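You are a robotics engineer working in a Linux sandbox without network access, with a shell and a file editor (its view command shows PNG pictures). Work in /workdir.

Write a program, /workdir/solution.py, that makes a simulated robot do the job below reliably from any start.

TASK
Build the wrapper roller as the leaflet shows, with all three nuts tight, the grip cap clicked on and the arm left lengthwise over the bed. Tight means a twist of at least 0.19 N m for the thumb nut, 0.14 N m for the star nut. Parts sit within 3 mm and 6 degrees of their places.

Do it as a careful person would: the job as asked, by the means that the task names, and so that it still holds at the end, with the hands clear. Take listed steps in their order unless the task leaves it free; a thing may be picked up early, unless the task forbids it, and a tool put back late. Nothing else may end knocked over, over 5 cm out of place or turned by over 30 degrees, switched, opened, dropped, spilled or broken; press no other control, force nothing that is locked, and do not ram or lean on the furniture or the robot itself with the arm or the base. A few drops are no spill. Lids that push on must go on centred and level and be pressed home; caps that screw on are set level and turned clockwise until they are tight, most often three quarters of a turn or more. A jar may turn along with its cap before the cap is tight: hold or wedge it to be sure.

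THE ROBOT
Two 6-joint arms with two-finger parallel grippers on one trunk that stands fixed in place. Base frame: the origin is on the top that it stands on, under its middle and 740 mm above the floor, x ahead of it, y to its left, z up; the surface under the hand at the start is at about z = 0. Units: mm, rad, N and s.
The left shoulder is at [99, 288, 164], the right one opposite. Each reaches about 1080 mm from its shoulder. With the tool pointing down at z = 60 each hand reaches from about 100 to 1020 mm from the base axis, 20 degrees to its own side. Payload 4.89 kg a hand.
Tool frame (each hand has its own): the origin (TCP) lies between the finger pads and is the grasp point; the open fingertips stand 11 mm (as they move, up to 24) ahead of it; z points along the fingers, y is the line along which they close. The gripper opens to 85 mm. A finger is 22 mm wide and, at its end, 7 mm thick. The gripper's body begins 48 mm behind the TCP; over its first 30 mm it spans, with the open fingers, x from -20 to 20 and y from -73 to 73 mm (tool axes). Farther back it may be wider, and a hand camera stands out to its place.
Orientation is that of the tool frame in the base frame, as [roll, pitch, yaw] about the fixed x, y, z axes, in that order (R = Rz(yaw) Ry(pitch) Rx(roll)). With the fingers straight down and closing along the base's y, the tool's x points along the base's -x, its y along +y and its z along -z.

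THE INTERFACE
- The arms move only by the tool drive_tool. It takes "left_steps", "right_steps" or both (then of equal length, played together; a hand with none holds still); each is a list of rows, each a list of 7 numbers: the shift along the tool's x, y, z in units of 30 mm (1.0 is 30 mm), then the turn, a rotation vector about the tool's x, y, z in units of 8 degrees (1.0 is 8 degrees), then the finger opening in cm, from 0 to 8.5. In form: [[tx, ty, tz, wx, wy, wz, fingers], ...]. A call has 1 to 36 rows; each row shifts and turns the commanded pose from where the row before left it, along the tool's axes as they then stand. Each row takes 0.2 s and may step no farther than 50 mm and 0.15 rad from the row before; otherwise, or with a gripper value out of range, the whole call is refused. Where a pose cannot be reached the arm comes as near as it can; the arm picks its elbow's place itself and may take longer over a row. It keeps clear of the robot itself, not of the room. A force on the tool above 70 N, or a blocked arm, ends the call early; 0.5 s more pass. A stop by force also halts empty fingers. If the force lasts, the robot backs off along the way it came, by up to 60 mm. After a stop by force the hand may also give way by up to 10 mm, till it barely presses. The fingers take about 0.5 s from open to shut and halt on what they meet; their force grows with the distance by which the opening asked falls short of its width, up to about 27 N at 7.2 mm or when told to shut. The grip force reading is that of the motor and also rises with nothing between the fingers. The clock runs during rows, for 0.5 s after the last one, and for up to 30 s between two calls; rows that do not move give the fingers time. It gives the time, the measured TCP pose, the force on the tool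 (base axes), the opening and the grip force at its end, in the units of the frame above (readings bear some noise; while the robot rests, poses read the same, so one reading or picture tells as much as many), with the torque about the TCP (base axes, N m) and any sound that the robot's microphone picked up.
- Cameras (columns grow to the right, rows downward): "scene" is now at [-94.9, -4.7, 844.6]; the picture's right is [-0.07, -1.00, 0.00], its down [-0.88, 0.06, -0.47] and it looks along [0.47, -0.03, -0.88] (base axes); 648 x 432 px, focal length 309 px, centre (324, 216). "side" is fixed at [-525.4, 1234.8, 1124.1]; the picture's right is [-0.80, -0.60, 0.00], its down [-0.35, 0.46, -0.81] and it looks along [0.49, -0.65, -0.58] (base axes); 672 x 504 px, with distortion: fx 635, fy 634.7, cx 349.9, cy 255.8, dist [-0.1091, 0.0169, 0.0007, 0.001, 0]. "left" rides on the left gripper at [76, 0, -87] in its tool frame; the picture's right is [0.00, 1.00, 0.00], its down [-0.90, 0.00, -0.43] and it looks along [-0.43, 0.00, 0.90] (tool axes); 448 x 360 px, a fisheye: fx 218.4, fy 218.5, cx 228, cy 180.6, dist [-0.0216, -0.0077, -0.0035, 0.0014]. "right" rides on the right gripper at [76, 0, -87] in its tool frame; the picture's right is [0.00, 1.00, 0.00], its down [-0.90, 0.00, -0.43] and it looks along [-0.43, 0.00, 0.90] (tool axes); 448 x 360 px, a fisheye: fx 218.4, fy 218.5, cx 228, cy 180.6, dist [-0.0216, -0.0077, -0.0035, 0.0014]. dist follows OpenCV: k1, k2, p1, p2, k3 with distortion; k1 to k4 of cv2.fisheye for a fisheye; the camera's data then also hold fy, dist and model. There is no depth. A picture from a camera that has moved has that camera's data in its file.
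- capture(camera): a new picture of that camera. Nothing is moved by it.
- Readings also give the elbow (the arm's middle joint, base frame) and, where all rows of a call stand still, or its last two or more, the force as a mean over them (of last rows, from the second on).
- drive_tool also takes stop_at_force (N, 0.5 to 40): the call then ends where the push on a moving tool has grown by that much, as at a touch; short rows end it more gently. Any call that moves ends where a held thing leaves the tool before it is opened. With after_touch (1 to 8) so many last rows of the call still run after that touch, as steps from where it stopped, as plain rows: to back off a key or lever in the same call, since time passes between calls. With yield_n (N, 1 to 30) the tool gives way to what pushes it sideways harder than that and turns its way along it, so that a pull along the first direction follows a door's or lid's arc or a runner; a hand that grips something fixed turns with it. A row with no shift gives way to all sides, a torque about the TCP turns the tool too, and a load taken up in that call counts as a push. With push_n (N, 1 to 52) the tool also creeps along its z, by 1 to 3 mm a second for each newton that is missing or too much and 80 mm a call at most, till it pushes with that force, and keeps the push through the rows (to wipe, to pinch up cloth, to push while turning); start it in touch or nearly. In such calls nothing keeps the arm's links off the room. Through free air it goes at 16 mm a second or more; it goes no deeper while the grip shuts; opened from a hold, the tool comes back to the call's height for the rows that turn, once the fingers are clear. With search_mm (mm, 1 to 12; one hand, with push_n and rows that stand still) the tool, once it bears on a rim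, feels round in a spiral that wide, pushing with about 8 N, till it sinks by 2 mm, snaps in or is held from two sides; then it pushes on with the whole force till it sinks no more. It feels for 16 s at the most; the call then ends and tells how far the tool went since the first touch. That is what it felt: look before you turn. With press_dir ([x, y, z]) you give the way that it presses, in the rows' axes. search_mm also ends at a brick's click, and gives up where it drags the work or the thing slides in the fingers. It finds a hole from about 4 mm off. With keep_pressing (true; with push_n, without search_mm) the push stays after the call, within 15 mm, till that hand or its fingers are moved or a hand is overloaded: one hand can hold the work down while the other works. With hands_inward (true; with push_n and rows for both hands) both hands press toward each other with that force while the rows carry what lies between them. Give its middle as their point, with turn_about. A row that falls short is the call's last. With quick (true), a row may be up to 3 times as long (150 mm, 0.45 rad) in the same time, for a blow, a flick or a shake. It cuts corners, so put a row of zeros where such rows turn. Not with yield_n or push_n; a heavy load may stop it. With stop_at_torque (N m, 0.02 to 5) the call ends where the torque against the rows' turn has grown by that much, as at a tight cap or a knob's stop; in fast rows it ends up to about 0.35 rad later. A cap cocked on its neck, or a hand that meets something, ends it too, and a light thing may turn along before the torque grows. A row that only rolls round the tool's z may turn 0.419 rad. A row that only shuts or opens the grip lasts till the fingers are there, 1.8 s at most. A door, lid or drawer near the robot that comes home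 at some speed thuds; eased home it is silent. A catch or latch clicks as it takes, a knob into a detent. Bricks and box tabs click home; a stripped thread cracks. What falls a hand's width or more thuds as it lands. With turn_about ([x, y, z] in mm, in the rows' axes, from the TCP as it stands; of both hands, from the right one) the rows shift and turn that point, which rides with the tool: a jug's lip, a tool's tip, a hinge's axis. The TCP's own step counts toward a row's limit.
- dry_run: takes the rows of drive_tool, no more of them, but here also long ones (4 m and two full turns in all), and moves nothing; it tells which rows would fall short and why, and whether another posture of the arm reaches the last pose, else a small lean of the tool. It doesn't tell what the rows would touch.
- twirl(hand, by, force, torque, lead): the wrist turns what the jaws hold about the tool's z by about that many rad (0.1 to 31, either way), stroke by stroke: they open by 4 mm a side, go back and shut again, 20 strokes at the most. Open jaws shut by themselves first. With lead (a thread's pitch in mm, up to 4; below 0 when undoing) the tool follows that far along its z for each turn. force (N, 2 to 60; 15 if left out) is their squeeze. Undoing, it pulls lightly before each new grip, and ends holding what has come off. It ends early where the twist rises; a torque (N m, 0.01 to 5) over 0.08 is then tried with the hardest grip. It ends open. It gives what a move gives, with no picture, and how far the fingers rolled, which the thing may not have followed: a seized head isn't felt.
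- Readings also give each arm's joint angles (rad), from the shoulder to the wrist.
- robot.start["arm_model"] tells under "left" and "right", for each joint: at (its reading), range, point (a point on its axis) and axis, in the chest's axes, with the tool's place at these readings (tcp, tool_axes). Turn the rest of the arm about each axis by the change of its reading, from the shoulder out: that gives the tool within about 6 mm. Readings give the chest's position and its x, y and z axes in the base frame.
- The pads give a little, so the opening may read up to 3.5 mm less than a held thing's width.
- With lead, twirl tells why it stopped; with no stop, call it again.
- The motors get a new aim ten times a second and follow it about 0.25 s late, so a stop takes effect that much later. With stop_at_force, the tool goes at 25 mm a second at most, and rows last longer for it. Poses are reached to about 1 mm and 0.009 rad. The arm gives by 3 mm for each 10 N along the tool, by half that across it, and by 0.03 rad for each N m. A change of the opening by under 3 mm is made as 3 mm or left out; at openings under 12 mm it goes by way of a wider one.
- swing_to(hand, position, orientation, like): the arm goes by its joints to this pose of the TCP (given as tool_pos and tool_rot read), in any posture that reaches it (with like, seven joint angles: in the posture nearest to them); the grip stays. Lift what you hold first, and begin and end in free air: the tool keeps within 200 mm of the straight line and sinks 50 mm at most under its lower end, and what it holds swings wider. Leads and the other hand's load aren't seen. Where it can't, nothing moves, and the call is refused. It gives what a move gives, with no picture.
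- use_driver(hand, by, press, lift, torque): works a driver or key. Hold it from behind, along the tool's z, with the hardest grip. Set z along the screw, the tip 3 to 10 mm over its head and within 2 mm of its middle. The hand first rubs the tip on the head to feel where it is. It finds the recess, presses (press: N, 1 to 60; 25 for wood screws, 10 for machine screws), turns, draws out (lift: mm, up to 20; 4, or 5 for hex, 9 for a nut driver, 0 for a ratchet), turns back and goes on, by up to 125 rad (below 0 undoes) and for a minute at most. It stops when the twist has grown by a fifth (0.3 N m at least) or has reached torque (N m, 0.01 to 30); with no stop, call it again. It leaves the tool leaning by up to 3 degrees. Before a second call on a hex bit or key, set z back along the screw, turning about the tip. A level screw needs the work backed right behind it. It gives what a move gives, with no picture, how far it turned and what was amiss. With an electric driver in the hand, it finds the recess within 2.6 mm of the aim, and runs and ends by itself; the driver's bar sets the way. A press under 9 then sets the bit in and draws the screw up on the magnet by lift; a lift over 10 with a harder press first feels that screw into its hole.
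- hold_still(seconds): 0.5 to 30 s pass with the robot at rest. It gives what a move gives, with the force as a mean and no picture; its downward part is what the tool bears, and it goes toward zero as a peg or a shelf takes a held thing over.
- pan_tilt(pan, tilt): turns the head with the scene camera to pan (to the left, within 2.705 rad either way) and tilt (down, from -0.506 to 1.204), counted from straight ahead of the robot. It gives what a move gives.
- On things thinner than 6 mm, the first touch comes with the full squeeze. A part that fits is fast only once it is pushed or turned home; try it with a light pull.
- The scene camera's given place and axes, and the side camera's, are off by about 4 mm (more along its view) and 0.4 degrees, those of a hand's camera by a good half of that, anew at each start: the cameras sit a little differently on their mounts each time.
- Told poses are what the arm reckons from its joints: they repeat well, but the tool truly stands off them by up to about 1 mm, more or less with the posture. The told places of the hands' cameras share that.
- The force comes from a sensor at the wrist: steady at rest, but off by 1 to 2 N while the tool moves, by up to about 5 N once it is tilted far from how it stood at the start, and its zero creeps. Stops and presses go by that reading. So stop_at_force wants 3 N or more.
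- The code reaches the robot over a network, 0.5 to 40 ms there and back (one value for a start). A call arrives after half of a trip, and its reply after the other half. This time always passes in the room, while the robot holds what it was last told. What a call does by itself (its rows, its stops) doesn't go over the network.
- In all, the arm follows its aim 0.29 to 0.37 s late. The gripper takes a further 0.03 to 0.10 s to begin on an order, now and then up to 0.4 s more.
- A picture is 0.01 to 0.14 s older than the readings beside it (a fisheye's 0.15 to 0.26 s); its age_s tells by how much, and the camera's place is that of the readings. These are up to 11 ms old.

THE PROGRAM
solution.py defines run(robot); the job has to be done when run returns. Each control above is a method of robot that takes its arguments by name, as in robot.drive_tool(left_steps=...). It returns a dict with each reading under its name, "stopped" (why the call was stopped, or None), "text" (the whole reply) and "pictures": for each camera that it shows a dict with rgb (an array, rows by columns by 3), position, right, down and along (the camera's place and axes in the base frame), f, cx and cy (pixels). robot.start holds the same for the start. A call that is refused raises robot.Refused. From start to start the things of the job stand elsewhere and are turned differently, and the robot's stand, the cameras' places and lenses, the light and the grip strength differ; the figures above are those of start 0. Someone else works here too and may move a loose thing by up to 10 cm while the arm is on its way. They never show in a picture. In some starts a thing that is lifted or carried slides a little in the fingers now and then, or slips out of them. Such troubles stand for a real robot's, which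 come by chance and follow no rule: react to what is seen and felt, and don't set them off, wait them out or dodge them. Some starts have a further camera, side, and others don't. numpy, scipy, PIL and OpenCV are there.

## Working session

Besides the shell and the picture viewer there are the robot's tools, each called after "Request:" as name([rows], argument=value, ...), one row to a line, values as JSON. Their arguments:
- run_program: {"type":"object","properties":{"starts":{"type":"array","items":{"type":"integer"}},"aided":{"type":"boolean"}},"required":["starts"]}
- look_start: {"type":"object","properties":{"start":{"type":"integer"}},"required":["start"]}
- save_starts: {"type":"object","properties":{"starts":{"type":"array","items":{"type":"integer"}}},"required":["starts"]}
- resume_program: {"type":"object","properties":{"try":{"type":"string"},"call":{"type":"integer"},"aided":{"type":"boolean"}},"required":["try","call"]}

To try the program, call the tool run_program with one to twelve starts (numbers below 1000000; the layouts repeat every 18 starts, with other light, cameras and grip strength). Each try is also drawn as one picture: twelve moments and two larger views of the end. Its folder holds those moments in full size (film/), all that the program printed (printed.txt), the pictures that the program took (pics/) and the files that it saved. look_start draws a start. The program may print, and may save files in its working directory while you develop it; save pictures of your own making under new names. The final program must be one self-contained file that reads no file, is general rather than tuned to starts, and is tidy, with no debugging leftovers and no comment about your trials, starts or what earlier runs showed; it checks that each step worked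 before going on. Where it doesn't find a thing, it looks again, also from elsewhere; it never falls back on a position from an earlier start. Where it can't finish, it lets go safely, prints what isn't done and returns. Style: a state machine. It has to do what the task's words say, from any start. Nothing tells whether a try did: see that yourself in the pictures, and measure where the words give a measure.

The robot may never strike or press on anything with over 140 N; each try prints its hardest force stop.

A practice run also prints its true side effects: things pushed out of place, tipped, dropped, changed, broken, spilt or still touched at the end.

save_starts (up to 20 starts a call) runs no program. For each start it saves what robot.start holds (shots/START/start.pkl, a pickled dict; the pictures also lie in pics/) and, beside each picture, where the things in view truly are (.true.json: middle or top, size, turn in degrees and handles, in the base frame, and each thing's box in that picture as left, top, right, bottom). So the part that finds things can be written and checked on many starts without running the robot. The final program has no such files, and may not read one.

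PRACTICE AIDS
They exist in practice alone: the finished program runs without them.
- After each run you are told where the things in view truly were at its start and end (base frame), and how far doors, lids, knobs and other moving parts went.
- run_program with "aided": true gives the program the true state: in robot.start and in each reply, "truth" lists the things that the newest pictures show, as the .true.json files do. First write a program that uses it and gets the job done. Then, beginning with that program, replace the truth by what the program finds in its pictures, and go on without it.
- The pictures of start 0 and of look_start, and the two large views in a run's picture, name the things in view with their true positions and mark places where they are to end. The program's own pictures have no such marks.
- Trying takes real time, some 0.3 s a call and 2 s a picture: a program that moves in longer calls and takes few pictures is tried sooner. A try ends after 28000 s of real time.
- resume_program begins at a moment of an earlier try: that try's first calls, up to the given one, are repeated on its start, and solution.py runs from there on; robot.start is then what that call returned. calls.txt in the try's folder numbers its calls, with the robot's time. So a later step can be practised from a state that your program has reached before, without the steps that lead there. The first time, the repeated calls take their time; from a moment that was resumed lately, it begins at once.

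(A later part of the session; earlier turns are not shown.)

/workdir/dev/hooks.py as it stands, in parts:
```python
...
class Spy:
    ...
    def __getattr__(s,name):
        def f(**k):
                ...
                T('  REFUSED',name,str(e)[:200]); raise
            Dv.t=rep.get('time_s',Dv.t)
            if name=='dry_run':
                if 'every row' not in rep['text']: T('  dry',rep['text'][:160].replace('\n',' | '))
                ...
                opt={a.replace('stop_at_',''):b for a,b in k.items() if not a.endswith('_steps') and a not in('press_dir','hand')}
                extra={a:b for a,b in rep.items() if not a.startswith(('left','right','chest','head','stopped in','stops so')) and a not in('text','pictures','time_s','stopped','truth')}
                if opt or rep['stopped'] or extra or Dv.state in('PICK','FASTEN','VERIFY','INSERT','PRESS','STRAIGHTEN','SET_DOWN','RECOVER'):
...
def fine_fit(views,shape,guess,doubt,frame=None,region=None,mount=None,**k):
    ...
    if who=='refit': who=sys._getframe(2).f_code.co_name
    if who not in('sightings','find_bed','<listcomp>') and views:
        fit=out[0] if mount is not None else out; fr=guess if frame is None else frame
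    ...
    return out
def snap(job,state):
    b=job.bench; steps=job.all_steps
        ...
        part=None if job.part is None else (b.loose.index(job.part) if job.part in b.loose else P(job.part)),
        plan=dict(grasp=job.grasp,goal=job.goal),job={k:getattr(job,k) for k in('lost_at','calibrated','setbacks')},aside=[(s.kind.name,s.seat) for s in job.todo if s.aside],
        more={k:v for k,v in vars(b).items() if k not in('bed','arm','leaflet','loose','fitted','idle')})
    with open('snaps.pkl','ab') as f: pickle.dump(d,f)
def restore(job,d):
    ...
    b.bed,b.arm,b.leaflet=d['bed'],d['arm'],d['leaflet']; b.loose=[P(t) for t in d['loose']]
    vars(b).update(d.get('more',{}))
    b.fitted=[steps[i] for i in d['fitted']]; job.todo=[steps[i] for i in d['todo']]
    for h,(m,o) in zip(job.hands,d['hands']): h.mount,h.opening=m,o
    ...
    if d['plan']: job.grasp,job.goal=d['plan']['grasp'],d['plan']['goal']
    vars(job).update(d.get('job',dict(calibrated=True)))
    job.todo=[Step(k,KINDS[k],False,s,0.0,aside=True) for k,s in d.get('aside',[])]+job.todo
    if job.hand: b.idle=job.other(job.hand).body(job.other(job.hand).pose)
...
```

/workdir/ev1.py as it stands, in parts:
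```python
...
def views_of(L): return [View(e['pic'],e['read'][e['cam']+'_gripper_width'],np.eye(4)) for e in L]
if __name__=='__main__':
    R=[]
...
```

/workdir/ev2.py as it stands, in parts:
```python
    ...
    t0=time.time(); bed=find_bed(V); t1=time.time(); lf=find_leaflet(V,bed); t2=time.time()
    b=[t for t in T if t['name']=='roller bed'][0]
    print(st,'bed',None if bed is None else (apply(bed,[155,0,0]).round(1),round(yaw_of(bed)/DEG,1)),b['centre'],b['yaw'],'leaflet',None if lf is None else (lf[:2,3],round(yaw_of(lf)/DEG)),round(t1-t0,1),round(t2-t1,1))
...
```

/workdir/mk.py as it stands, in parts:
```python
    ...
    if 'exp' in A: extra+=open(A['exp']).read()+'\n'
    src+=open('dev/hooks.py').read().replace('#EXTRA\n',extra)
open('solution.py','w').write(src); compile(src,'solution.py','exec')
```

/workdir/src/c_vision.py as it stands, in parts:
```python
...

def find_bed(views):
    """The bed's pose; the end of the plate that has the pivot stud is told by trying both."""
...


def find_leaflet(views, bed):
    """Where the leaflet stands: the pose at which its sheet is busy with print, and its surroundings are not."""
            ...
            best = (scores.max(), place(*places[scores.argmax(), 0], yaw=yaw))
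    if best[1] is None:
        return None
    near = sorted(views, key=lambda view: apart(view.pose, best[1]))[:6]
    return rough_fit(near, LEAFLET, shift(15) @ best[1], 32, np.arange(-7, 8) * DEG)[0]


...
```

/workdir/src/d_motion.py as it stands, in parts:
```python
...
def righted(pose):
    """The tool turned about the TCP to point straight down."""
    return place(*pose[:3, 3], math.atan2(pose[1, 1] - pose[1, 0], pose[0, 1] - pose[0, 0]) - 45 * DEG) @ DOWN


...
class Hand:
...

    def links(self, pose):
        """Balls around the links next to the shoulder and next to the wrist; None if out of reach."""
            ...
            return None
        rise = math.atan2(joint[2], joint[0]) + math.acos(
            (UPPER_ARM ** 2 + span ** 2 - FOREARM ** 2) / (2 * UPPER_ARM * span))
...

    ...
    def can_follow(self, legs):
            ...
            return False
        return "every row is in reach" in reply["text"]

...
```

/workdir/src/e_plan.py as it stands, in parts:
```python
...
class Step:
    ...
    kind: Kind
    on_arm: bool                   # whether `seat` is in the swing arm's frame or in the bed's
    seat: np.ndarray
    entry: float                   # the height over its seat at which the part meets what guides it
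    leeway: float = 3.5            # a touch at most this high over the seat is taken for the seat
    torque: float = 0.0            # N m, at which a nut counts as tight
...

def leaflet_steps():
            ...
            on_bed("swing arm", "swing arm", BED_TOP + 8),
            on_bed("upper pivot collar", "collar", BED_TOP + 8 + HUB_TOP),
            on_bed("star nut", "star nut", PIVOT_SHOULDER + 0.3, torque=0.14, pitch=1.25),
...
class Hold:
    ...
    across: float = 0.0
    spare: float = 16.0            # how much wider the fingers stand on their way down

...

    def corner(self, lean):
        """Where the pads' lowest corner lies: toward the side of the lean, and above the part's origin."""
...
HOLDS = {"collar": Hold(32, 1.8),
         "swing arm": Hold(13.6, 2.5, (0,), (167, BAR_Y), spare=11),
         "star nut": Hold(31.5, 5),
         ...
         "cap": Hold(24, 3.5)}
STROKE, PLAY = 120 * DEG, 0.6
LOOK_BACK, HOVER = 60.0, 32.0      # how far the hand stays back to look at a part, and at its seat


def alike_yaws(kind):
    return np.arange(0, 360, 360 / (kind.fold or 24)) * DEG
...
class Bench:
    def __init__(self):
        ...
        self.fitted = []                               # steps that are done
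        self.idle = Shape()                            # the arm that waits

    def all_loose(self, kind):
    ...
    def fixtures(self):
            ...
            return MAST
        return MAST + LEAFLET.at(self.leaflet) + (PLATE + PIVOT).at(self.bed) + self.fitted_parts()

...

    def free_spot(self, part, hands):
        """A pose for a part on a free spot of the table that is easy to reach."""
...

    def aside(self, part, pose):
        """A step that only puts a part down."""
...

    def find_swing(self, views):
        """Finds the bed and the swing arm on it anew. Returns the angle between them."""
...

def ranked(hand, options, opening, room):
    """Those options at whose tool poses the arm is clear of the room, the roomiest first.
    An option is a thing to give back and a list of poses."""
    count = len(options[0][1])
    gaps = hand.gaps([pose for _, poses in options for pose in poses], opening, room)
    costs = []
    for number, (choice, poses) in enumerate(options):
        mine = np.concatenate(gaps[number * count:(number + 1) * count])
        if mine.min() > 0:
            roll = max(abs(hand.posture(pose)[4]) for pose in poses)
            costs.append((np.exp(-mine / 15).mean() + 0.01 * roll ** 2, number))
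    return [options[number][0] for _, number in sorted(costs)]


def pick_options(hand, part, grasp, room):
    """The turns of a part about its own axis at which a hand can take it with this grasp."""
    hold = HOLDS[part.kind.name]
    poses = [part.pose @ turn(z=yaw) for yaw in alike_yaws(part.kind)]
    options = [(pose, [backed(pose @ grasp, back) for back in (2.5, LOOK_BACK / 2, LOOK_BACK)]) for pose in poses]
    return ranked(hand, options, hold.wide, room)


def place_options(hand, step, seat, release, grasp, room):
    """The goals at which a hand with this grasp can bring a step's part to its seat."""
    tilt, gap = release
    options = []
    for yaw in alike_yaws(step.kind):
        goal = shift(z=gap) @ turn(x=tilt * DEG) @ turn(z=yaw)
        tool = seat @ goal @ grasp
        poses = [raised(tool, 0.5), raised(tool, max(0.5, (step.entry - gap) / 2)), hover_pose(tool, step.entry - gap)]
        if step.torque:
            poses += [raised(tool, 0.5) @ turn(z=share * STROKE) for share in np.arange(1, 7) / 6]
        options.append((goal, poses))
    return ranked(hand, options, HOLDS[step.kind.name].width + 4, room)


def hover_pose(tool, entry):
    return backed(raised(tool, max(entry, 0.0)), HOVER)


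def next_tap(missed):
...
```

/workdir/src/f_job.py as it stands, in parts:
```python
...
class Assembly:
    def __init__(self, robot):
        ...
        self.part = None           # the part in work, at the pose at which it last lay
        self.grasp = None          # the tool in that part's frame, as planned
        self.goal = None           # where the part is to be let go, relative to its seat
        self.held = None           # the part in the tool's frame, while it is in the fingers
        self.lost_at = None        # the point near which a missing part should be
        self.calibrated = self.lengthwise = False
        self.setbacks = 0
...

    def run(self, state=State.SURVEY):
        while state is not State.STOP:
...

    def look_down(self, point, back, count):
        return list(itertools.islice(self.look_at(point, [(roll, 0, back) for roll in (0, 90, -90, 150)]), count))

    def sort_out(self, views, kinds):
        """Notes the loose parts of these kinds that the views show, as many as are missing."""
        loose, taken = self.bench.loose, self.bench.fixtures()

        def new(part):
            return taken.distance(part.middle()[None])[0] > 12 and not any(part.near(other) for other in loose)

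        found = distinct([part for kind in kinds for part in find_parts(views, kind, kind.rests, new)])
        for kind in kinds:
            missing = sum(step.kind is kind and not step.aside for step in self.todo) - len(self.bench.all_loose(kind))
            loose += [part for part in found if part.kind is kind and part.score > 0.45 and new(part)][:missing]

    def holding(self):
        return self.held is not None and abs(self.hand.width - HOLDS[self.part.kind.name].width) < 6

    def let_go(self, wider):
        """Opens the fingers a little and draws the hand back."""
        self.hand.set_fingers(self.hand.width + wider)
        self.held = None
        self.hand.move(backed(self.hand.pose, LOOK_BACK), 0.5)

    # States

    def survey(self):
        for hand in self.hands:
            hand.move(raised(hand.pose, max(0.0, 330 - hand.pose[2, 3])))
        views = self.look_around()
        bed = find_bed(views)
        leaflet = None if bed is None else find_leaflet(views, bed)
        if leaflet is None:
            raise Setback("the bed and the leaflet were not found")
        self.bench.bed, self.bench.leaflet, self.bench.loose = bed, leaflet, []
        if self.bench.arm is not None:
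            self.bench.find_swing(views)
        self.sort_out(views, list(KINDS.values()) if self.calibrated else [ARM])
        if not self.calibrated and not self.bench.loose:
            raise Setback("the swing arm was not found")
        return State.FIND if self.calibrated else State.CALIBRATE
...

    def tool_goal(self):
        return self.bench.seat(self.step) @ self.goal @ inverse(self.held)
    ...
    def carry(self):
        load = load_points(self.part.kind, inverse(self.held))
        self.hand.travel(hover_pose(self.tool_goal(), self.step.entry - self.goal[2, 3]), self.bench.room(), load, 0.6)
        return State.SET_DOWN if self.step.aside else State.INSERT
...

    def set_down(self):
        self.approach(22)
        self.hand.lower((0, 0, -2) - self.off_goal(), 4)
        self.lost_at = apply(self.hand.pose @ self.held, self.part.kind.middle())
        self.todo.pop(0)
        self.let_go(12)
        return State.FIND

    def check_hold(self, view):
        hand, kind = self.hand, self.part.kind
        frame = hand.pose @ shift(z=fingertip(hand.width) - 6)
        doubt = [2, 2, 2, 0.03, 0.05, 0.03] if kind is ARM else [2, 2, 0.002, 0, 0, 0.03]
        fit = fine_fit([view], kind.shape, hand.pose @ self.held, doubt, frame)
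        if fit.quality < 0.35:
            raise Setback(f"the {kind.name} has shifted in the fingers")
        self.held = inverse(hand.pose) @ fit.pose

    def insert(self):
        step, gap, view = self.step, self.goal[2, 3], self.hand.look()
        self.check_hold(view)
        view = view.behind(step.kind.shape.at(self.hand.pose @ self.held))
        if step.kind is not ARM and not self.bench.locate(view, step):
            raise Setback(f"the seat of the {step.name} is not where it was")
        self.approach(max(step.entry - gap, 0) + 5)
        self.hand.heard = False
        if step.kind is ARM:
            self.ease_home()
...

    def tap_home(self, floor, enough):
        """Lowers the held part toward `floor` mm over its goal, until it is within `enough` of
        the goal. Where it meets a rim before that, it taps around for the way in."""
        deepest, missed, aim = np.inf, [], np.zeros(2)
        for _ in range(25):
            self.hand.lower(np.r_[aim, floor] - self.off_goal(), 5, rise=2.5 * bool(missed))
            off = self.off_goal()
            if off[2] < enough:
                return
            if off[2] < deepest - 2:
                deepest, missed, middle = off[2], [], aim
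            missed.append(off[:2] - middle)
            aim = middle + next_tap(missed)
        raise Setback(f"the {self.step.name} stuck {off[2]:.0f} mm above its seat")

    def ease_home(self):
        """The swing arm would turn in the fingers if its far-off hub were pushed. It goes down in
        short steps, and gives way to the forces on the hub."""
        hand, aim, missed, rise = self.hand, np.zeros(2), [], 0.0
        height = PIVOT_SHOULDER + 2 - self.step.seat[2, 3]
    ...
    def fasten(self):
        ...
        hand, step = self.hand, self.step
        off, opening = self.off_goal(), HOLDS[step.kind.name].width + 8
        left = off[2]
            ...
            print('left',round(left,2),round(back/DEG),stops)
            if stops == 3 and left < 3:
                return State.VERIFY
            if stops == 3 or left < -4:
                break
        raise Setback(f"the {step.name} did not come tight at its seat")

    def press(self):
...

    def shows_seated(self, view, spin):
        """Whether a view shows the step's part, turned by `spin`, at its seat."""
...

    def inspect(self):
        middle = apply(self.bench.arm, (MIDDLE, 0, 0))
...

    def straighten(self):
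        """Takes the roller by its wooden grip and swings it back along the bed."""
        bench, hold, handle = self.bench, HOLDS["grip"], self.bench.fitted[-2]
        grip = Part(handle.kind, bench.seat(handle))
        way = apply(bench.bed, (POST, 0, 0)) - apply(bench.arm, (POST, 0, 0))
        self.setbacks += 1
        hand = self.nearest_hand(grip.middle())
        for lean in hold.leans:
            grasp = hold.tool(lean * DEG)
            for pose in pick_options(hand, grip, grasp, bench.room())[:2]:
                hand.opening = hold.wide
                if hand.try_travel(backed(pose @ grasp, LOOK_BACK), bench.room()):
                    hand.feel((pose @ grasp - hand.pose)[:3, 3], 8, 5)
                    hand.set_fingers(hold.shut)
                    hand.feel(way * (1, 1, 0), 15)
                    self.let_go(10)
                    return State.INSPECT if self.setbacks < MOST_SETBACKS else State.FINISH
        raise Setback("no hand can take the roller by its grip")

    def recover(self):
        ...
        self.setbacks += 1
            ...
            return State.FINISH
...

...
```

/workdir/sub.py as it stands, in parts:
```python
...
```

```bash
cd /workdir && python3 - <<'E'
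exec(open('sub.py').read())
f='src/d_motion.py'
sub(f,'math.atan2(pose[1, 1] - pose[1, 0], pose[0, 1] - pose[0, 0]) - 45 * DEG) @ DOWN','math.atan2(-pose[1, 0] - pose[0, 1], pose[1, 1] - pose[0, 0])) @ DOWN')
between(f,'    def links(self','        rise = math.atan2(joint','''    def fold(self, pose):
        """The wrist and the joint at the forearm's end, from the shoulder and along the arm's heading."""
        _, reach, pitch, _, _ = self.posture(pose)
        wrist = np.array([reach, -self.outward * WRIST_OFFSET, pose[2, 3] - TOOL_LENGTH * pose[2, 2] - self.shoulder[2]])
        return wrist, wrist - WRIST_LINK * np.array([math.cos(pitch), 0, -math.sin(pitch)])

    def cramp(self, pose):
        """How near the arm is to the ends of its travel: 0 at ease, 1 at the most."""
        span = math.hypot(*self.fold(pose)[1][::2])
        return max(0.0, (210 - span) / 85, (abs(self.posture(pose)[4]) - WRIST_RANGE) / (30 * DEG) + 1)

    def links(self, pose):
        """Balls around the links next to the shoulder and next to the wrist; None if out of reach."""
        (heading, reach, _, _, roll), (wrist, joint) = self.posture(pose), self.fold(pose)
        span = math.hypot(joint[0], joint[2])
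        if reach < 95 or not 125 < span < UPPER_ARM + FOREARM - 25 or abs(roll) > WRIST_RANGE or abs(heading) > 2.9:
            return None
''')

f='src/e_plan.py'
sub(f,'leeway: float = 3.5 ','leeway: float = 5.5 ',
'''on_bed("upper pivot collar", "collar", BED_TOP + 8 + HUB_TOP)''','''on_bed("upper pivot collar", "collar", BED_TOP + 8 + HUB_TOP)''')
between(f,'def alike_yaws','# -----','''def lying(pose):
    """The one of a part's axes that points up the most."""
    axis = abs(pose[2, :3]).argmax()
    return tuple(int(np.sign(pose[2, axis])) * (number == axis) for number in range(3))


def next_up(kind, up):
    """What points up after a quarter turn that brings a tumbled part nearer to upright."""
    return UP if up != OVER and np.ptp(kind.hull, axis=0) @ abs(np.cross(up, UP)) < 70 else SIDE


def turning_grasp(kind, up, lean, side):
    """The width between the pads and the tool's pose in the frame of a tumbled part. The tool
    leans from `up` toward what will be up next, so it is clear of the table both times."""
    up, new = np.array(up), np.array(next_up(kind, up))
    across, middle = side * np.cross(up, new), kind.middle()
    low_now, low_then = (max((kind.hull @ way).min() + 1.8, middle @ way - 14) for way in (up, new))
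    tip = (low_now + PAD * math.sin(lean)) * up + (low_then + PAD * math.cos(lean)) * new + middle * abs(across)
    width, along = np.ptp(kind.hull @ across), -math.cos(lean) * up - math.sin(lean) * new
    tool = shift(*tip - fingertip(width) * along)
    tool[:3, :3] = np.c_[np.cross(across, along), across, along]
    return width, tool


def grasps(part, step):
    """The ways to take a part for a step: a cost, the width between the pads, and the tool's pose."""
    up, hold = lying(part.pose), HOLDS[part.kind.name]
    if up == UP:
        return [(abs(lean - 2), hold.width, hold.tool(lean * DEG)) for lean in ((0,) if step.torque else hold.leans)]
    leans = (60, 45, 30) if up == OVER else (30, 45, 60)
    return [(4 * number, *turning_grasp(part.kind, up, lean * DEG, side))
            for number, lean in enumerate(leans) for side in (1, -1)]


def alike_poses(part):
    """The poses at which a part would look and lie as it does."""
    kind, up = part.kind, lying(part.pose)
    flips = [np.eye(4)] + [kind.spun(math.pi, 0, 0)] * (kind.flips and up != UP)
    poses = [part.pose @ flip @ like for flip in flips for like in kind.likenesses()]
    return [pose for pose in poses if pose[2, :3] @ up > part.pose[2, :3] @ up - 0.02]


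''')
between(f,'''    spare: float = 16.0''','''    def corner(self''','''
''')
sub(f,'(167, BAR_Y), spare=11)','(167, BAR_Y))',
'''STROKE, PLAY = 120 * DEG, 0.6
''','''STROKE, PLAY = 120 * DEG, 0.6      # of the wrist on a nut; of a part on its stud
SPARE = 15.0                       # how much wider than a part the fingers stand on their way down
''',
'''        self.idle = Shape()                            # the arm that waits
''','''        self.stands = Shape()                          # those that parts were taken from
        self.idle = Shape()                            # the arm that waits
''',
'(PLATE + PIVOT).at(self.bed) + self.fitted_parts()','(PLATE + PIVOT).at(self.bed) + self.stands + self.fitted_parts()')
between(f,'    def free_spot','    def aside','''    def free_spot(self, part, up, hands):
        """A pose for a part, with one of its axes up, on a free spot of the table that is easy to reach."""
        spots = level_grid(np.arange(230, 480, 15), np.arange(-480, 481, 15), 15).reshape(-1, 3)
        free = np.minimum(self.things(part).distance(spots) - np.ptp(part.kind.hull, axis=0)[:2].max() / 2, 75)
        reach = np.minimum(cdist(spots[:, :2], [hand.shoulder[:2] for hand in hands]).min(1), 330)
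        spot = spots[(free + 0.5 * reach - 0.05 * np.linalg.norm(spots - part.middle(), axis=1)).argmax()]
        rest = part.kind.rest(up)
        return shift(*(spot - apply(rest, part.kind.middle()))[:2]) @ rest

    def unknown(self, part):
        """Whether something sighted rests on the table or on the bed, where no known thing is."""
        middle, foot = part.middle(), apply(part.pose, part.kind.hull)[:, 2].min()
        outside = PLATE.at(self.bed).distance(np.array([[*middle[:2], BED_TOP / 2]]))[0]
        borne = outside < 15 if foot > BED_TOP - 1 and not part.kind.stand else outside > -4
        return (borne and self.fixtures().distance(middle[None])[0] > 2
                and not any(part.near(other) for other in self.loose))

''')
between(f,'def ranked(','def hover_pose','''def ranked(hand, options, opening, room):
    """Of the options at whose tool poses the arm is clear of the room, the roomiest, and the
    roomiest that is turned well away from it. An option is a pose to give back and a list of tool poses."""
    count = len(options[0][1])
    gaps = hand.gaps([pose for _, poses in options for pose in poses], opening, room)
    costs = []
    for number, (_, poses) in enumerate(options):
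        mine = np.concatenate(gaps[number * count:(number + 1) * count])
        if mine.min() > 0 and max(map(hand.cramp, poses)) < 0.7:
            roll = max(abs(hand.posture(pose)[4]) for pose in poses)
            costs.append((np.exp(-mine / 15).mean() + 0.01 * roll ** 2, number))
    best = [options[number][0] for _, number in sorted(costs)]
    return best[:1] + [pose for pose in best if np.linalg.norm(rotation_of(inverse(best[0]) @ pose)) > 1][:1]


def pick_options(hand, part, grasp, opening, room):
    """Those of a part's alike poses at which a hand can take it with this grasp."""
    options = [(pose, [backed(pose @ grasp, back) for back in (2.5, LOOK_BACK / 2, LOOK_BACK)])
               for pose in alike_poses(part)]
    return ranked(hand, options, opening, room)


def place_options(hand, step, seat, release, grasp, opening, room):
    """The goals at which a hand with this grasp can bring a step's part to its seat."""
    tilt, gap = release
    if step.aside:
        goals = [step.kind.spun(*yaw * DEG * seat[2, :3]) for yaw in range(0, 360, 20)]
    else:
        goals = [shift(z=gap) @ turn(x=tilt * DEG) @ like for like in step.kind.likenesses()]
    options = []
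    for goal in goals:
        tool = seat @ goal @ grasp
        poses = [raised(tool, 0.5), raised(tool, max(0.5, (step.entry - gap) / 2)), hover_pose(tool, step.entry - gap)]
        if step.torque:
            poses += [raised(tool, 0.5) @ turn(z=share * STROKE) for share in np.arange(1, 7) / 6]
        options.append((goal, poses))
    return ranked(hand, options, opening, room)


''')

f='src/f_job.py'
sub(f,'''        self.grasp = None          # the tool in that part's frame, as planned
        self.goal = None           # where the part is to be let go, relative to its seat
''','''        self.grasp = None          # the tool in that part's frame, as planned
        self.width = 0.0           # of the part between the pads
        self.goal = None           # where the part is to be let go, relative to its seat
        self.gap = 0.0             # how far over its seat that is
''')
between(f,'    def look_down','    def tool_goal','''    def look_down(self, point, back, count):
        stances = [(roll, 0, back) for roll in (0, 90, -90, 150)] + [(0, -25, back), (0, 20, back)]
        return list(itertools.islice(self.look_at(point, stances), count))

    def sort_out(self, views, kinds):
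        """Notes the parts of these kinds that the views show lying as they were laid out."""
        bench = self.bench
        found = distinct([part for kind in kinds for part in find_parts(views, kind, [kind.first_rest()], bench.unknown)])
        for kind in kinds:
            wanted = sum(step.kind is kind for step in self.todo)
            bench.loose += [part for part in found if part.kind is kind and part.score > 0.45][:wanted]

    def holding(self):
        return self.held is not None and abs(self.hand.width - self.width) < 6

    def take_hold(self, tool):
        """Feels its way to a pose at which the part lies between the fingers, and shuts them."""
        if self.hand.feel((tool - self.hand.pose)[:3, 3], 8, 5):
            raise Setback(f"the fingers met something on the way to the {self.part.kind.name}")
        self.hand.set_fingers(self.width - 12 if self.width > 40 else 0.0)
        if not -4.5 < self.hand.width - self.width < 3:
            raise Setback(f"the fingers closed to {self.hand.width:.0f} mm on the {self.part.kind.name}")

    def let_go(self, wider):
        """Opens the fingers a little and draws the hand back."""
        self.hand.set_fingers(self.hand.width + wider)
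        self.held = None
        self.hand.draw_back((LOOK_BACK, HOVER, HOVER / 2), self.bench.room())

    # States

    def survey(self):
        for hand in self.hands * (self.bench.bed is None):
            hand.move(raised(hand.pose, max(0.0, 330 - hand.pose[2, 3])))
        views = self.look_around()
        if self.bench.bed is None:
            bed = find_bed(views)
            self.bench.leaflet = None if bed is None else find_leaflet(views, bed)
            if self.bench.leaflet is None:
                raise Setback("the bed and the leaflet were not found")
            self.bench.bed = bed
        self.bench.loose = []
        self.sort_out(views, [ARM])
        if not self.bench.loose:
            raise Setback("the swing arm was not found")
        return State.CALIBRATE

    def calibrate(self):
        arm, = self.bench.loose
        stances = (-135, 0, 80), (-90, 20, 170), (-45, 0, 80), (45, 0, 80), (90, -15, 150), (135, 0, 80)
        for hand in self.hands[::-1]:
            spots = {fork: apply(arm.pose, (fork, 0, FORK_TOP)) for fork in FORKS}
            for fork in sorted(FORKS, key=lambda fork: abs(np.hypot(*(spots[fork] - hand.shoulder)[:2]) - 450)):
                self.use(hand, spots[fork])
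                views = list(self.look_at(spots[fork], stances))
                if len(views) >= 4:
                    hand.mount, arm.pose = find_mount(views, arm, fork)
                    break
        self.calibrated, self.setbacks = True, 0
        for hand, view in self.views:
            view.correct(hand.mount)
        self.sort_out([view for _, view in self.views], [kind for kind in KINDS.values() if kind is not ARM])
        return State.FIND

    def find(self):
        if not self.todo:
            return State.INSPECT
        parts = self.bench.all_loose(self.step.kind)
        if self.lost_at is not None or not parts:
            return State.SEARCH
        self.part = max(parts, key=lambda part: part.score)
        return State.PLAN

    def rests(self, kind):
        """How a part may lie on its stand, on the table or on the bed."""
        rests = [raised(kind.rest(up), height) for up in kind.ups for height in (0, BED_TOP)]
        return rests + [kind.first_rest()] * bool(kind.stand)

    def search_near(self, point):
        """The step's part, if close pictures show it near a point: lying about, or on the way to its seat."""
        step, kind, seat = self.step, self.step.kind, self.bench.seat(self.step)
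        self.nearest_hand(point)
        views = [view.behind(self.bench.fixtures()) for view in self.look_down(point * (1, 1, 0), 150, 3)]
        found = [part for view in views for part in sightings(view, kind, self.rests(kind), self.bench.unknown)]
        found = sorted(found, key=lambda part: -part.score)[:12]
        if np.hypot(*(apply(seat, kind.middle()) - point)[:2]) < 90:
            found += [Part(kind, raised(seat, height) @ turn(z=yaw * DEG))
                      for height in np.arange(0, step.entry + 3, 3) for yaw in ((0, 20, 40) if kind.fold == 6 else (0,))]
        return pinpoint(views, found) if views else None

    def search(self):
        """Looks near where a part was lost, and failing that wherever there seems to be one."""
        step, kind, point, self.lost_at = self.step, self.step.kind, self.lost_at, None
        part = None if point is None else self.search_near(point)
        if part is None:
            leads = find_parts(self.look_around(), kind, self.rests(kind), self.bench.unknown)
            part = next(filter(None, (self.search_near(lead.middle()) for lead in leads[:4])), None)
        if part is None and not self.bench.all_loose(kind):
            raise Setback(f"no {kind.name} is in sight")
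        if part is not None and not step.torque and self.seated(part.pose):
            return self.step_done(part.pose)
        self.bench.loose += [part] * (part is not None)
        return State.FIND

    def plan(self):
        part, step, up = self.part, self.step, lying(self.part.pose)
        seat = self.bench.seat(step)

        def cost(choice):
            hand, grasp, release = choice
            far = max(np.hypot(*(point - hand.shoulder)[:2]) for point in (part.middle(), seat[:3, 3]))
            return far / 20 + grasp[0] + 3 * release[1] + 12 * max(0, self.setbacks - 1) * self.dice.random()

        choices = itertools.product(self.hands, grasps(part, step), step.releases)
        for hand, (_, width, grasp), release in sorted(choices, key=cost) * (up == UP or step.aside):
            other = self.other(hand)
            room = self.bench.room(part, other.body(self.rest_pose(other, part.middle())))
            picks = pick_options(hand, part, grasp, width + SPARE, room)
            goals = picks and place_options(hand, step, seat, release, grasp, width + 4, room)
            for pose, goal in itertools.product(picks, goals):
                self.use(hand, part.middle())
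                self.grasp, self.width, self.goal, self.gap = grasp, width, goal, release[1]
                if self.rehearse(pose @ grasp, seat @ goal @ grasp, room):
                    part.pose = pose
                    return State.PICK
        if step.aside:
            raise Setback(f"no hand can take the {step.name}")
        spot = self.bench.free_spot(part, UP if up == UP else next_up(part.kind, up), self.hands)
        self.todo.insert(0, self.bench.aside(part, spot))
        return State.PLAN

    def rehearse(self, take, leave, room):
        """Whether the arm can fetch the part and bring it to its goal, with some room to spare at both."""
        hand, inward = self.hand, turn(z=self.hand.posture(take)[0]) @ shift(-8, 0, 14)
        look, lifted = backed(take, LOOK_BACK), backed(shift(*inward[:3, 3]) @ take, HOVER - 14)
        hover = hover_pose(leave, self.step.entry - self.gap)
        there = next(hand.routes(hand.pose, look, self.width + SPARE, room), None)
        back = there and next(hand.routes(lifted, hover, self.width, room, load_points(self.part.kind, self.grasp)), None)
        stops = [look, take, shift(*inward[:3, 3]) @ take, lifted]
        return bool(back) and hand.can_follow(
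            there + [line(a, b) for a, b in zip(stops, stops[1:])] + back + [line(hover, leave)])

    def pick(self):
        hand, part, step = self.hand, self.part, self.step
        if part.kind is ARM and not step.aside:                # once held, it hides the pivot stud
            for view in self.look_down(self.bench.seat(step)[:3, 3], 100, 1):
                self.bench.locate(view, step)
        hand.opening = min(self.width + SPARE, FULL_OPENING)
        hand.travel(backed(part.pose @ self.grasp, LOOK_BACK), self.bench.room())
        self.bench.loose.remove(part)
        self.lost_at = part.middle()
        view = hand.look().behind(self.bench.fitted_parts())
        seen = refit(view, part, 14, np.arange(-3, 4) * 3 * DEG if part.kind.fold or lying(part.pose) != UP else (0.0,))
        if seen.score < 0.33:
            raise Setback(f"the {part.kind.name} is no longer where it was")
        part.pose = seen.pose
        hand.move(backed(part.pose @ self.grasp, HOVER))
        self.take_hold(part.pose @ self.grasp)
        self.held, self.lost_at = inverse(hand.pose) @ part.pose, None
        self.held = shift(y=-apply(self.held, self.grasp[:3, 3])[1]) @ self.held
        self.check_hold(hand.look(), slides=())
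        if part.kind.stand and not self.bench.stands.distance(part.middle()[None])[0] < 30 and step not in self.bench.fitted:
            self.bench.stands += Shape(part.kind.stand).at(part.pose)
        off = self.off_goal()
        on_stud = not step.aside and np.hypot(*off[:2]) < 3 and off[2] < step.entry - 1
        if on_stud and (step.torque or step.push):
            return State.FASTEN if step.torque else State.PRESS
        lifted = raised(hand.pose, max(14, on_stud * (step.entry + 5 - off[2])))
        hand.follow([line(hand.pose, lifted), line(lifted, backed(lifted, HOVER - 14))], 0.4)
        return State.CARRY

''')
sub(f,'self.hand.travel(hover_pose(self.tool_goal(), self.step.entry - self.goal[2, 3]), self.bench.room(), load, 0.6)',
'self.hand.travel(hover_pose(self.tool_goal(), self.step.entry - self.gap), self.bench.room(), load)')
between(f,'    def set_down','    def insert','''    def set_down(self):
        self.approach(min(15, self.off_goal()[2]))
        self.hand.lower((0, 0, -2) - self.off_goal(), 4)
        self.part.pose, self.part.score = self.bench.seat(self.todo.pop(0)) @ self.goal, 1.0
        self.let_go(12)
        self.bench.loose.append(self.part)
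        return State.FIND

    def check_hold(self, view, slides=(2.0, 4.5, 7.0)):
        """Sees how the part sits between the pads; it may have slid down by about one of these lengths."""
        hand, kind = self.hand, self.part.kind
        pose, frame = hand.pose @ self.held, hand.pose @ shift(z=fingertip(hand.width) - 6)
        frame = frame @ turn(y=math.atan2(-frame[2, 0], -frame[2, 2]))
        turns = [0.03, 0.05, 0.03] if kind is ARM else [0, 0, 0.03]
        fit = fine_fit([view], kind.shape, pose, [2, 0.1, 2 if kind is ARM else 0.002, *turns], frame)
        merit = fit.quality + 0.06 - 0.1 * max(0.0, np.linalg.norm((fit.pose - pose)[:3, 3]) - 0.8)
        for slide in slides * (fit.seen > 0.5):
            other = fine_fit([view], kind.shape, raised(pose, -slide), [0.1, 0.1, 2, *turns], frame)
            if other.quality > merit and other.pose[2, 3] < pose[2, 3]:
                fit, merit = other, other.quality
        if fit.quality < 0.25:
            raise Setback(f"the {kind.name} has shifted in the fingers")
        if fit.seen > 0.5 or kind is ARM:
            self.held = inverse(hand.pose) @ fit.pose

''')
sub(f,'step, gap, view = self.step, self.goal[2, 3], self.hand.look()','step, gap, view = self.step, self.gap, self.hand.look()')
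between(f,'    def tap_home','    def ease_home','''    def tap_home(self, floor, enough):
        """Lowers the held part toward `floor` mm over its goal, until it is within `enough` of
        the goal. Where it meets a rim before that, it taps around for the way in. A part that has
        slid in the fingers unseen seems to stop short, wherever it taps."""
        deepest, missed, aim = np.inf, [], np.zeros(2)
        for count in range(25):
            self.hand.lower(np.r_[aim, floor] - self.off_goal(), 5, rise=2.5 * bool(missed))
            if self.off_goal()[2] >= enough and count % 6 == 0:
                self.check_hold(self.hand.look())
            off = self.off_goal()
            if off[2] < enough or (off[2] < min(7, deepest + 1) and len(missed) > 6):
                return
            if off[2] < deepest - 1.5:
                deepest, missed, middle = off[2], [], aim
            missed.append(off[:2] - middle)
            aim = middle + next_tap(missed)
        raise Setback(f"the {self.step.name} stuck {off[2]:.0f} mm above its seat")

''')
sub(f,'off, opening = self.off_goal(), HOLDS[step.kind.name].width + 8','off, opening = self.off_goal(), self.width + 8',
'''            if stops == 3 and left < 3:
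                return State.VERIFY
            if stops == 3 or left < -4:
                break
        raise Setback(f"the {step.name} did not come tight at its seat")
''','''            if stops == 3:
                return State.VERIFY
            if left < -5:
                break
        raise Setback(f"the {step.name} did not come tight")
''')
between(f,'    def shows_seated','    def inspect','''    def seated(self, pose):
        """Whether the step's part sits at its seat if it has this pose."""
        off = inverse(self.bench.seat(self.step)) @ pose
        level = np.hypot(*off[:2, 3]) < (5 if self.step.kind is ARM else 3) and tilt_of(off) < 5 * DEG
        return level and abs(off[2, 3]) < 1.8

    def seen_at_seat(self, view, spin):
        """The pose of the step's part, turned by about `spin`, if a view shows it at its seat."""
        step, kind = self.step, self.step.kind
        if kind is not ARM:
            self.bench.locate(view.behind(kind.shape.at(self.bench.seat(step))), step)
        seat, view = self.bench.seat(step), view.behind(self.bench.fixtures())
        pose, _ = rough_fit([view], kind.shape, seat @ spin, 2, np.arange(0, 60, 5) * DEG if kind.fold == 6 else (0,))
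        fit = fine_fit([view], kind.shape, pose, [1, 1, 1, 0.01, 0.01, 0.05])
        print('off seat',six(inverse(seat)@fit.pose))
        return fit.pose if fit.quality > 0.4 and self.seated(fit.pose) else None

    def step_done(self, pose):
        if self.step.kind is ARM:
            self.bench.arm = place(*pose[:2, 3], self.bench.seat(self.step)[2, 3], yaw_of(pose))
        self.bench.fitted.append(self.todo.pop(0))
        self.setbacks = 0
        return State.FIND

    def verify(self):
        step, seat = self.step, self.bench.seat(self.step)
        spin = turn(z=yaw_of(inverse(seat) @ self.hand.pose @ self.held))
        self.let_go(4 if self.gap else 8)
        middle = apply(seat, step.kind.middle())
        for view in itertools.chain([self.hand.look()], self.look_at(middle, [(90, 0, 110), (-90, 0, 110)])):
            pose = self.seen_at_seat(view, spin)
            if pose is not None:
                return self.step_done(pose)
        self.lost_at = middle
        raise Setback(f"the {step.name} is not at its seat")

''')
between(f,'    def straighten','    def finish','''    def straighten(self):
        """Takes the roller by its wooden grip and swings it back along the bed."""
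        bench, hold, handle = self.bench, HOLDS["grip"], self.bench.fitted[-2]
        self.part, self.width = Part(handle.kind, bench.seat(handle)), hold.width
        way = apply(bench.bed, (POST, 0, 0)) - apply(bench.arm, (POST, 0, 0))
        self.setbacks += 1
        hand = self.nearest_hand(self.part.middle())
        hand.opening = hold.width + SPARE
        for _, _, grasp in grasps(self.part, handle):
            for pose in pick_options(hand, self.part, grasp, hand.opening, bench.room()):
                if hand.try_travel(backed(pose @ grasp, LOOK_BACK), bench.room()):
                    self.take_hold(pose @ grasp)
                    hand.feel(way * (1, 1, 0), 15)
                    self.let_go(10)
                    return State.INSPECT if self.setbacks < MOST_SETBACKS else State.FINISH
        raise Setback("no hand can take the roller by its grip")

    def recover(self):
        """A part that is still held goes back to where it lay; any other is looked for."""
        self.setbacks += 1
        if self.setbacks > MOST_SETBACKS:
            return State.FINISH
        hand = self.hand
        if self.holding():
            below = self.step.entry - self.gap + 10 - self.off_goal()[2]
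            guided = below > 0 and np.hypot(*self.off_goal()[:2]) < 15 and not self.step.aside
            if guided and hand.feel(np.array([0, 0, below]), 15):
                return State.FASTEN if self.step.torque else State.VERIFY
            self.todo[:self.step.aside] = [self.bench.aside(self.part, self.part.pose)]
            self.goal, self.gap = np.eye(4), 0.0
            return State.SET_DOWN if np.linalg.norm(self.off_goal()) < 20 else State.CARRY
        if self.held is not None:
            self.lost_at = apply(hand.pose @ self.held, self.part.kind.middle())
        if self.todo and self.step.aside:
            self.todo.pop(0)
        if hand.pose[2, 3] < 170:
            self.let_go(6)
        self.held = None
        return State.FIND if self.calibrated else State.SURVEY

''')
sub(f,'''        if part.kind.stand and not self.bench.stands.distance(part.middle()[None])[0] < 30 and step not in self.bench.fitted:
            self.bench.stands += Shape(part.kind.stand).at(part.pose)
''','''        if part.kind.stand:
            self.bench.stands.setdefault(part.kind.name, Shape(part.kind.stand).at(part.pose))
''')
f='src/e_plan.py'
sub(f,'self.stands = Shape()                          # those that parts were taken from','self.stands = {}                               # the shapes of those that parts were taken from',
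'return MAST + LEAFLET.at(self.leaflet) + (PLATE + PIVOT).at(self.bed) + self.stands + self.fitted_parts()',
'fixed = MAST + LEAFLET.at(self.leaflet) + (PLATE + PIVOT).at(self.bed)\n        return sum(self.stands.values(), fixed + self.fitted_parts())')
f='dev/hooks.py'
sub(f,"plan=dict(grasp=job.grasp,goal=job.goal),job={k:getattr(job,k) for k in('lost_at','calibrated','setbacks')}","plan=dict(grasp=job.grasp,goal=job.goal),job={k:getattr(job,k) for k in('lost_at','calibrated','setbacks','width','gap')}",
"more={k:v for k,v in vars(b).items() if k not in('bed','arm','leaflet','loose','fitted','idle')})","stands={k:v.groups[0][0] for k,v in b.stands.items()})",
"    vars(b).update(d.get('more',{}))\n","    b.stands={k:Shape(KINDS[k].stand).at(v) for k,v in d.get('stands',{}).items()}\n    if d['part'] is not None and not isinstance(d['part'],int): job.width=HOLDS[d['part'][0]].width\n",
"if who not in('sightings','find_bed','<listcomp>') and views:","if who not in('sightings','find_bed','<listcomp>','pinpoint') and views and not (who=='check_hold' and doubt[0]<1):",
"def snap(job,state):","""_pp=pinpoint
def pinpoint(views,parts):
    p=_pp(views,parts); T('   pinpoint',len(views),len(parts),None if p is None else (p.kind.name,p.middle(),p.pose[2,:3]))
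    if p is not None:
        Dv.nfit+=1; T('   fit',Dv.nfit,'pin'); cv2.imwrite(f'fit{Dv.nfit:03d}.jpg',np.hstack([overlay(v,p.kind.shape,p.pose,None) for v in views]))
    return p
_ch=Assembly.check_hold
def check_hold(job,view,**k):
    before=job.held; _ch(job,view,**k); d=(job.hand.pose@job.held-job.hand.pose@before)[:3,3]
    if np.linalg.norm(d)>1.2: T('   SLID',d)
Assembly.check_hold=check_hold
def snap(job,state):""")
sub('summ.py',"'Not done' in l:","'Not done' in l or 'SLID' in l or 'pinpoint' in l:")
E
cat > dryplan.py <<'E'
# offline check of the planner on the true layouts
from lib import *
class Fake:
    class Refused(Exception): pass
    def __init__(s,st): s.start=pickle.load(open(f'shots/{st}/start.pkl','rb'))
    def dry_run(s,**k): return dict(text='every row is in reach')
def fake_follow(self,legs,speed=1): self.pose=legs[-1](1)
Hand.follow=fake_follow; Hand.look=lambda s:1
def setup(st):
    T=truth(st); job=Assembly(Fake(st)); b=job.bench
    t=[t for t in T if t['name']=='roller bed'][0]; b.bed=place(*t['centre'][:2],0,t['yaw']*DEG)@shift(-155); b.leaflet=place(t['centre'][0]+105,t['centre'][1]+10)
    for k in KINDS.values():
        for t in T:
            if t['name']==NAME[k.name]: b.loose.append(Part(k,place(*t['centre'][:2],0,(t['yaw']+90*(k.name=='drum'))*DEG)@k.first_rest()@shift(*((-146,-3,0) if k.name=='swing arm' else (0,0,0)))))
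    for h in job.hands: h.pose=h.rest(45*DEG)
    return job
def one(job,out):
    b=job.bench; job.find()
    try:
        while job.plan() is State.PLAN: pass
        h=job.hand; h.pose=b.seat(job.step)@job.goal@job.grasp; h.opening=job.width+8; h.draw_back((60,32,16),b.room(job.part))
        lean=round(tilt_of(job.grasp@DOWN)/DEG)
        out.append(h.side[0]+(str(lean) if lean else '')+(f'g{job.gap:.0f}' if job.gap else ''))
        if abs(job.other(h).posture(job.other(h).pose)[0])/DEG//1 not in(44,45): out[-1]+='*'
        if job.step.aside: job.part.pose=b.seat(job.todo.pop(0))@job.goal; job.part.score=2; out[-1]+='>'; return None
        if job.part.kind.stand: b.stands[job.part.kind.name]=Shape(job.part.kind.stand).at(job.part.pose)
        return True
    except Setback as e:
        out.append('X('+job.step.name+':'+str(e)[:12]+')')
        if job.step.aside: job.todo.pop(0)
        return False
def advance(job):
    b=job.bench; b.loose.remove(job.part)
    if job.step.kind is ARM: b.arm=b.seat(job.step)
    b.fitted.append(job.todo.pop(0))
if __name__=='__main__':
  for st in map(int,sys.argv[1:]):
    job=setup(st); t0=time.time(); out=[]; arm,=job.bench.all_loose(ARM)
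    for hand in job.hands[::-1]:
        spots={fork:apply(arm.pose,(fork,0,FORK_TOP)) for fork in FORKS}; n=''
        for fork in sorted(FORKS,key=lambda fork:abs(np.hypot(*(spots[fork]-hand.shoulder)[:2])-450)):
            job.use(hand,spots[fork]); k=len(list(job.look_at(spots[fork],((-135,0,80),(-90,20,170),(-45,0,80),(45,0,80),(90,-15,150),(135,0,80))))); n+='io'[fork>100]+str(k)
            if k>=4: break
        out.append(n)
    while job.todo:
        if one(job,out) is not None: advance(job)
    print(st,*out,round(time.time()-t0),flush=True)
E
(python3 dryplan.py 0 1 2 3 4 5 6 7 8 > /tmp/a.txt 2>&1 & python3 dryplan.py 9 10 11 12 13 14 15 16 17 > /tmp/b.txt 2>&1; wait); cat /tmp/a.txt /tmp/b.txt
```

```text
0 o6 o6 l l l l* l32 l32 r15 rg8 l l15 r r l25 l r* 7
1 i6 i6 l r l r l32 r32 r rg8 l35 r* l r15> r r25 l r* 8
2 o6 o6 r* r l15 r l32 l32 l* rg18 l l r r l25 l r* 8
3 i6 i6 l15 l l r l32 l32 r rg8 l r* r r l25 l r* 7
4 o6 o4 l l l r l32 l32 l* rg8 l l l r l25 l l15 8
5 i6 i6 l l l15 r l32 r32* l* rg8 l l r r l25 l l 7
6 i6 o6 l15 l l r l32 l32 r rg8 l l r r l25 l r* 7
7 i6 i5 l l l r l32 l32 l* rg8 l l r r l25 l r* 7
8 i6 i5 l l l r l32 l32 r rg8 l l r r r25* l l 7
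9 i6 i6 l15 l l l* l32 l32 r15 rg8 l r* r r r25 l l 7
10 o6 o6 l l r* r l32 l32 l* rg8 r* l r r l25 l l 7
11 i6 i6 r15 l*> l r r r32 r32 r rg18 r r r r15> r r25 r r* 9
12 i6 i5 r15 l l15 r l32 l32 l* rg8 l l r r l25 r* l 9
13 i6 i6 l l l r l32 l32 r15 rg8 l l r r l25 l r 8
14 i6 i3o6 l l* l15 r25> l l32 l32 r15 rg18 r* l l* l15*> l l25 l r15* 15
15 i6 i6 r l*> l r r r32 r32 r rg24 r r r r r25 r r* 8
16 i6 i6 l l l r15> r l32 l32 l* rg8 l r* r r r25 l r 7
17 o6 o6 l l r* r l32 l32 l* rg8 l l l r l25 l l 7
```

```bash
cd /workdir && python3 - <<'E'
exec(open('sub.py').read())
f='src/c_vision.py'
between(f,'def find_bed(views)','def find_leaflet','''def find_bed(views, before):
    """The bed's pose. Unless it is known from before, the end that has the pivot stud is told by trying both."""
    plate, score = find_plate(views)
    ends = []
    for yaw in (0, math.pi):
        pose = plate @ turn(z=yaw) @ shift(PIVOT_INSET - BED_LENGTH / 2)
        pose = fine_fit(views, PLATE, pose, [4, 4, 0.1, 0, 0, 0.03], reaches=(4, 3, 2)).pose
        near = sorted(views, key=lambda view: apart(view.pose, pose))[:6]
        stud = np.mean(sorted(rough_fit([view], PIVOT, pose, 5)[1] for view in near)[-3:])
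        ends.append((stud if before is None else pose[:3, 0] @ before[:3, 0], pose))
    (other, _), (stud, pose) = sorted(ends, key=lambda end: end[0])
    if score < 0.35 or stud < other + 0.1:
        raise Setback("the bed was not found")
    return pose


''')
sub(f,'''    if best[1] is None:
        return None
''','''    if best[1] is None:
        raise Setback("the leaflet was not found")
''')
f='src/f_job.py'
between(f,'    def survey(self)','    def calibrate','''    def survey(self):
        bench = self.bench
        for hand in self.hands * (bench.bed is None):
            hand.move(raised(hand.pose, max(0.0, 330 - hand.pose[2, 3])))
        views = self.look_around()
        bed = find_bed(views, bench.bed)
        if bench.leaflet is None:
            bench.leaflet = find_leaflet(views, bed)
        bench.move_bed(bed)
        if bench.arm is not None:
            bench.find_swing(views)
        self.surveyed = True
        if self.calibrated:
            return State.FIND
        bench.loose = []
        self.sort_out(views, [ARM])
        if not bench.loose:
            raise Setback("the swing arm was not found")
        return State.CALIBRATE

''')
sub(f,'self.calibrated = self.lengthwise = False','self.surveyed = self.calibrated = self.lengthwise = False',
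'''        if not self.todo:
            return State.INSPECT
''','''        if not (self.surveyed and self.calibrated):
            return State.SURVEY
        if not self.todo:
            return State.INSPECT
''','return State.FIND if self.calibrated else State.SURVEY','return State.FIND',
'''                self.bench.locate(view, step)
        hand.opening''','''                self.find_seat(view)
        hand.opening''',
'''        view = view.behind(step.kind.shape.at(self.hand.pose @ self.held))
        if step.kind is not ARM and not self.bench.locate(view, step):
            raise Setback(f"the seat of the {step.name} is not where it was")
''','''        if step.kind is not ARM:
            self.find_seat(view.behind(step.kind.shape.at(self.hand.pose @ self.held)))
''',
'''    def holding(self):''','''    def find_seat(self, view):
        self.surveyed = self.bench.locate(view, self.step)
        if not self.surveyed:
            raise Setback(f"the seat of the {self.step.name} is not where it was")

    def holding(self):''',
'''            self.todo[:self.step.aside] = [self.bench.aside(self.part, self.part.pose)]
''','''            self.todo = [self.bench.aside(self.part, self.part.pose)] + self.steps_left()
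''','''        if self.todo and self.step.aside:
            self.todo.pop(0)
        if hand.pose''','''        self.todo = self.steps_left()
        if hand.pose''',
'''    def run(self, state''','''    def steps_left(self):
        return [step for step in self.todo if not step.aside]

    def run(self, state''',
'left = [step.name for step in self.todo if not step.aside] +','left = [step.name for step in self.steps_left()] +')
sub('src/e_plan.py','''    def find_swing(self''','''    def move_bed(self, bed):
        if self.arm is not None:
            self.arm = bed @ inverse(self.bed) @ self.arm
        self.bed = bed

    def find_swing(self''')
sub('dev/hooks.py',"    vars(job).update(d.get('job',dict(calibrated=True)))\n","    vars(job).update(d.get('job',dict(calibrated=True))); job.surveyed=b.bed is not None\n",
"'truth')}","'truth')}",
"            Dv.t=rep.get('time_s',Dv.t)\n","            Dv.t=rep.get('time_s',Dv.t); Dv.truth=rep.get('truth') or getattr(Dv,'truth',None)\n")
E
cat > dev/x2.py <<'E'
# drop parts, tilted, and let the program set them upright again
def experiment(job,state):
    NAME={'swing arm':'swing arm','collar':'brass collar','star nut':'star nut','bearing block':'bearing block','wiper':'dough wiper','drum':'steel drum','cover':'bearing cover','thumb nut':'thumb nut','grip':'wooden grip','cap':'grip cap'}
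    def go(state,until):
        for _ in range(60):
            if state is State.STOP or until(state): return state
            try: state=getattr(job,state.name.lower())()
            except (Setback,job.robot.Refused) as why: state=State.STOP if state is State.FINISH else State.RECOVER
            if state is State.FINISH: return State.STOP
        return State.STOP
    def truth(kind,near):
        th=Dv.truth or []; th=th.get('things',[]) if isinstance(th,dict) else th
        return [(t['centre'],t.get('size'),t.get('yaw')) for t in th if t['name']==NAME[kind.name] and np.hypot(*(np.array(t['centre'][:2])-near[:2]))<150]
    for index,tilt,height,where in DROPS:
        job.todo=[job.all_steps[index]]; job.setbacks=0; job.lost_at=None; kind=job.step.kind
        if go(State.FIND,lambda s:s is State.CARRY and not job.step.aside) is State.STOP: _print(kind.name,'not picked'); continue
        hand=job.hand; load=load_points(kind,inverse(job.held))
        spot=apply(job.bench.bed,where) if where else apply(job.bench.free_spot(job.part,UP,[hand]),kind.middle())
        ok=False
        for yaw in (0,60,-60,120,-120,180):
            tool=turn(z=hand.posture(shift(*spot)@DOWN)[0]+yaw*DEG)@turn(y=-min(tilt,75)*DEG)@DOWN
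            tool[:3,3]=spot-apply(tool@job.held,kind.middle()); tool=raised(tool,height+(10 if where else 0)-apply(tool,load)[:,2].min())
            if hand.gaps([tool],job.width,job.bench.room(),load)[0].min()>5 and hand.try_travel(tool,job.bench.room(),load,5): ok=True; break
        if not ok: _print('no drop pose')
        if tilt>75:
            poses=[hand.pose@turn(y=k*0.14) for k in range(1,4)]
        hand.set_fingers(hand.width+20); T('DROPPED',kind.name,tilt,height)
        n0=Dv.n; first=[]
        def until(s):
            if s is State.PLAN and not first: first.append((job.part.middle().round(),job.part.pose[2,:3].round(2),truth(kind,job.part.middle())))
            return s is State.CARRY and not job.step.aside
        end=go(State.RECOVER,until)
        _print(kind.name,tilt,height,'at',spot[:2].round(),'calls',n0,Dv.n,'setbacks',job.setbacks,end.name,first)
        if end is State.CARRY:
            job.todo=[job.bench.aside(job.part,job.part.pose)]+job.todo; job.goal,job.gap=np.eye(4),0.0
            go(State.CARRY,lambda s:s is State.FIND)
E
grep -n "===== 2\|===== 3" runs/029_start21/trace.txt; grep -A30 "===== 14" runs/029_start21/trace.txt | grep -E "TOUCH|PRESS|check_hold|off seat" | cut -c1-170 | tail -8
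(cat dev/x2.py; echo "DROPS=[(10,70,60,None),(3,70,60,None),(14,70,60,None),(2,70,30,None),(4,60,40,None),(13,40,40,None)]") > dev/x.py; python3 mk.py snap=029_start21:118:FIND exp=dev/x.py
```

```text
83:119   194 ===== 2 upper pivot collar
105:134   222 ===== 3 star nut
449  1070    r drive 10 {'force': 5} [400.7, -198.6, 151.6] F [-1.3, -1.2, -0.3] M [0.04, -0.16, -0.01] w 23.7 row 7: TOUCH 
450  1072    r drive 10 {'force': 5} [399.9, -198.8, 151.3] F [0.4, -0.6, -0.7] M [-0.05, 0.05, -0.01] w 23.7 row 7: TOUCH 
451  1074    r drive 10 {'force': 5} [398.7, -197.4, 152.0] F [-0.2, -0.1, 0.1] M [0.04, -0.03, 0.01] w 23.7 row 7: TOUCH 
452  1076    r drive 10 {'force': 5} [400.4, -197.9, 151.8] F [-0.1, 0.0, -0.2] M [-0.02, 0.0, 0.02] w 23.7 row 7: TOUCH 
453  1078    r drive 10 {'force': 5} [399.7, -199.0, 150.6] F [0.4, -1.2, -0.8] M [0.12, 0.0, -0.01] w 23.7 row 7: TOUCH 
454  1079    r drive 10 {'force': 5} [399.2, -198.0, 151.9] F [0.2, -0.3, 0.2] M [0.05, 0.04, -0.01] w 23.7 row 7: TOUCH 
455  1082 PRESS
459  1090    r drive 20 {'force': 25} [400.3, -199.4, 155.2] F [-0.8, 0.2, 0.8] M [-0.04, -0.01, 0.0] w 0.0 row 12: TOUCH {'heard': 'snap'}Traceback (most recent call last):
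  File "/workdir/mk.py", line 16, in <module>
    d=[d for d in snaps(run) if d['n']==int(call) and (not st or d['state']==st[0])][0]
      ~~~~~~~~~~~~~~~~~~~~~~~~~~~~~~~~~~~~~~~~~~~~~~~~~~~~~~~~~~~~~~~~~~~~~~~~~~~~~~^^^
IndexError: list index out of range
```

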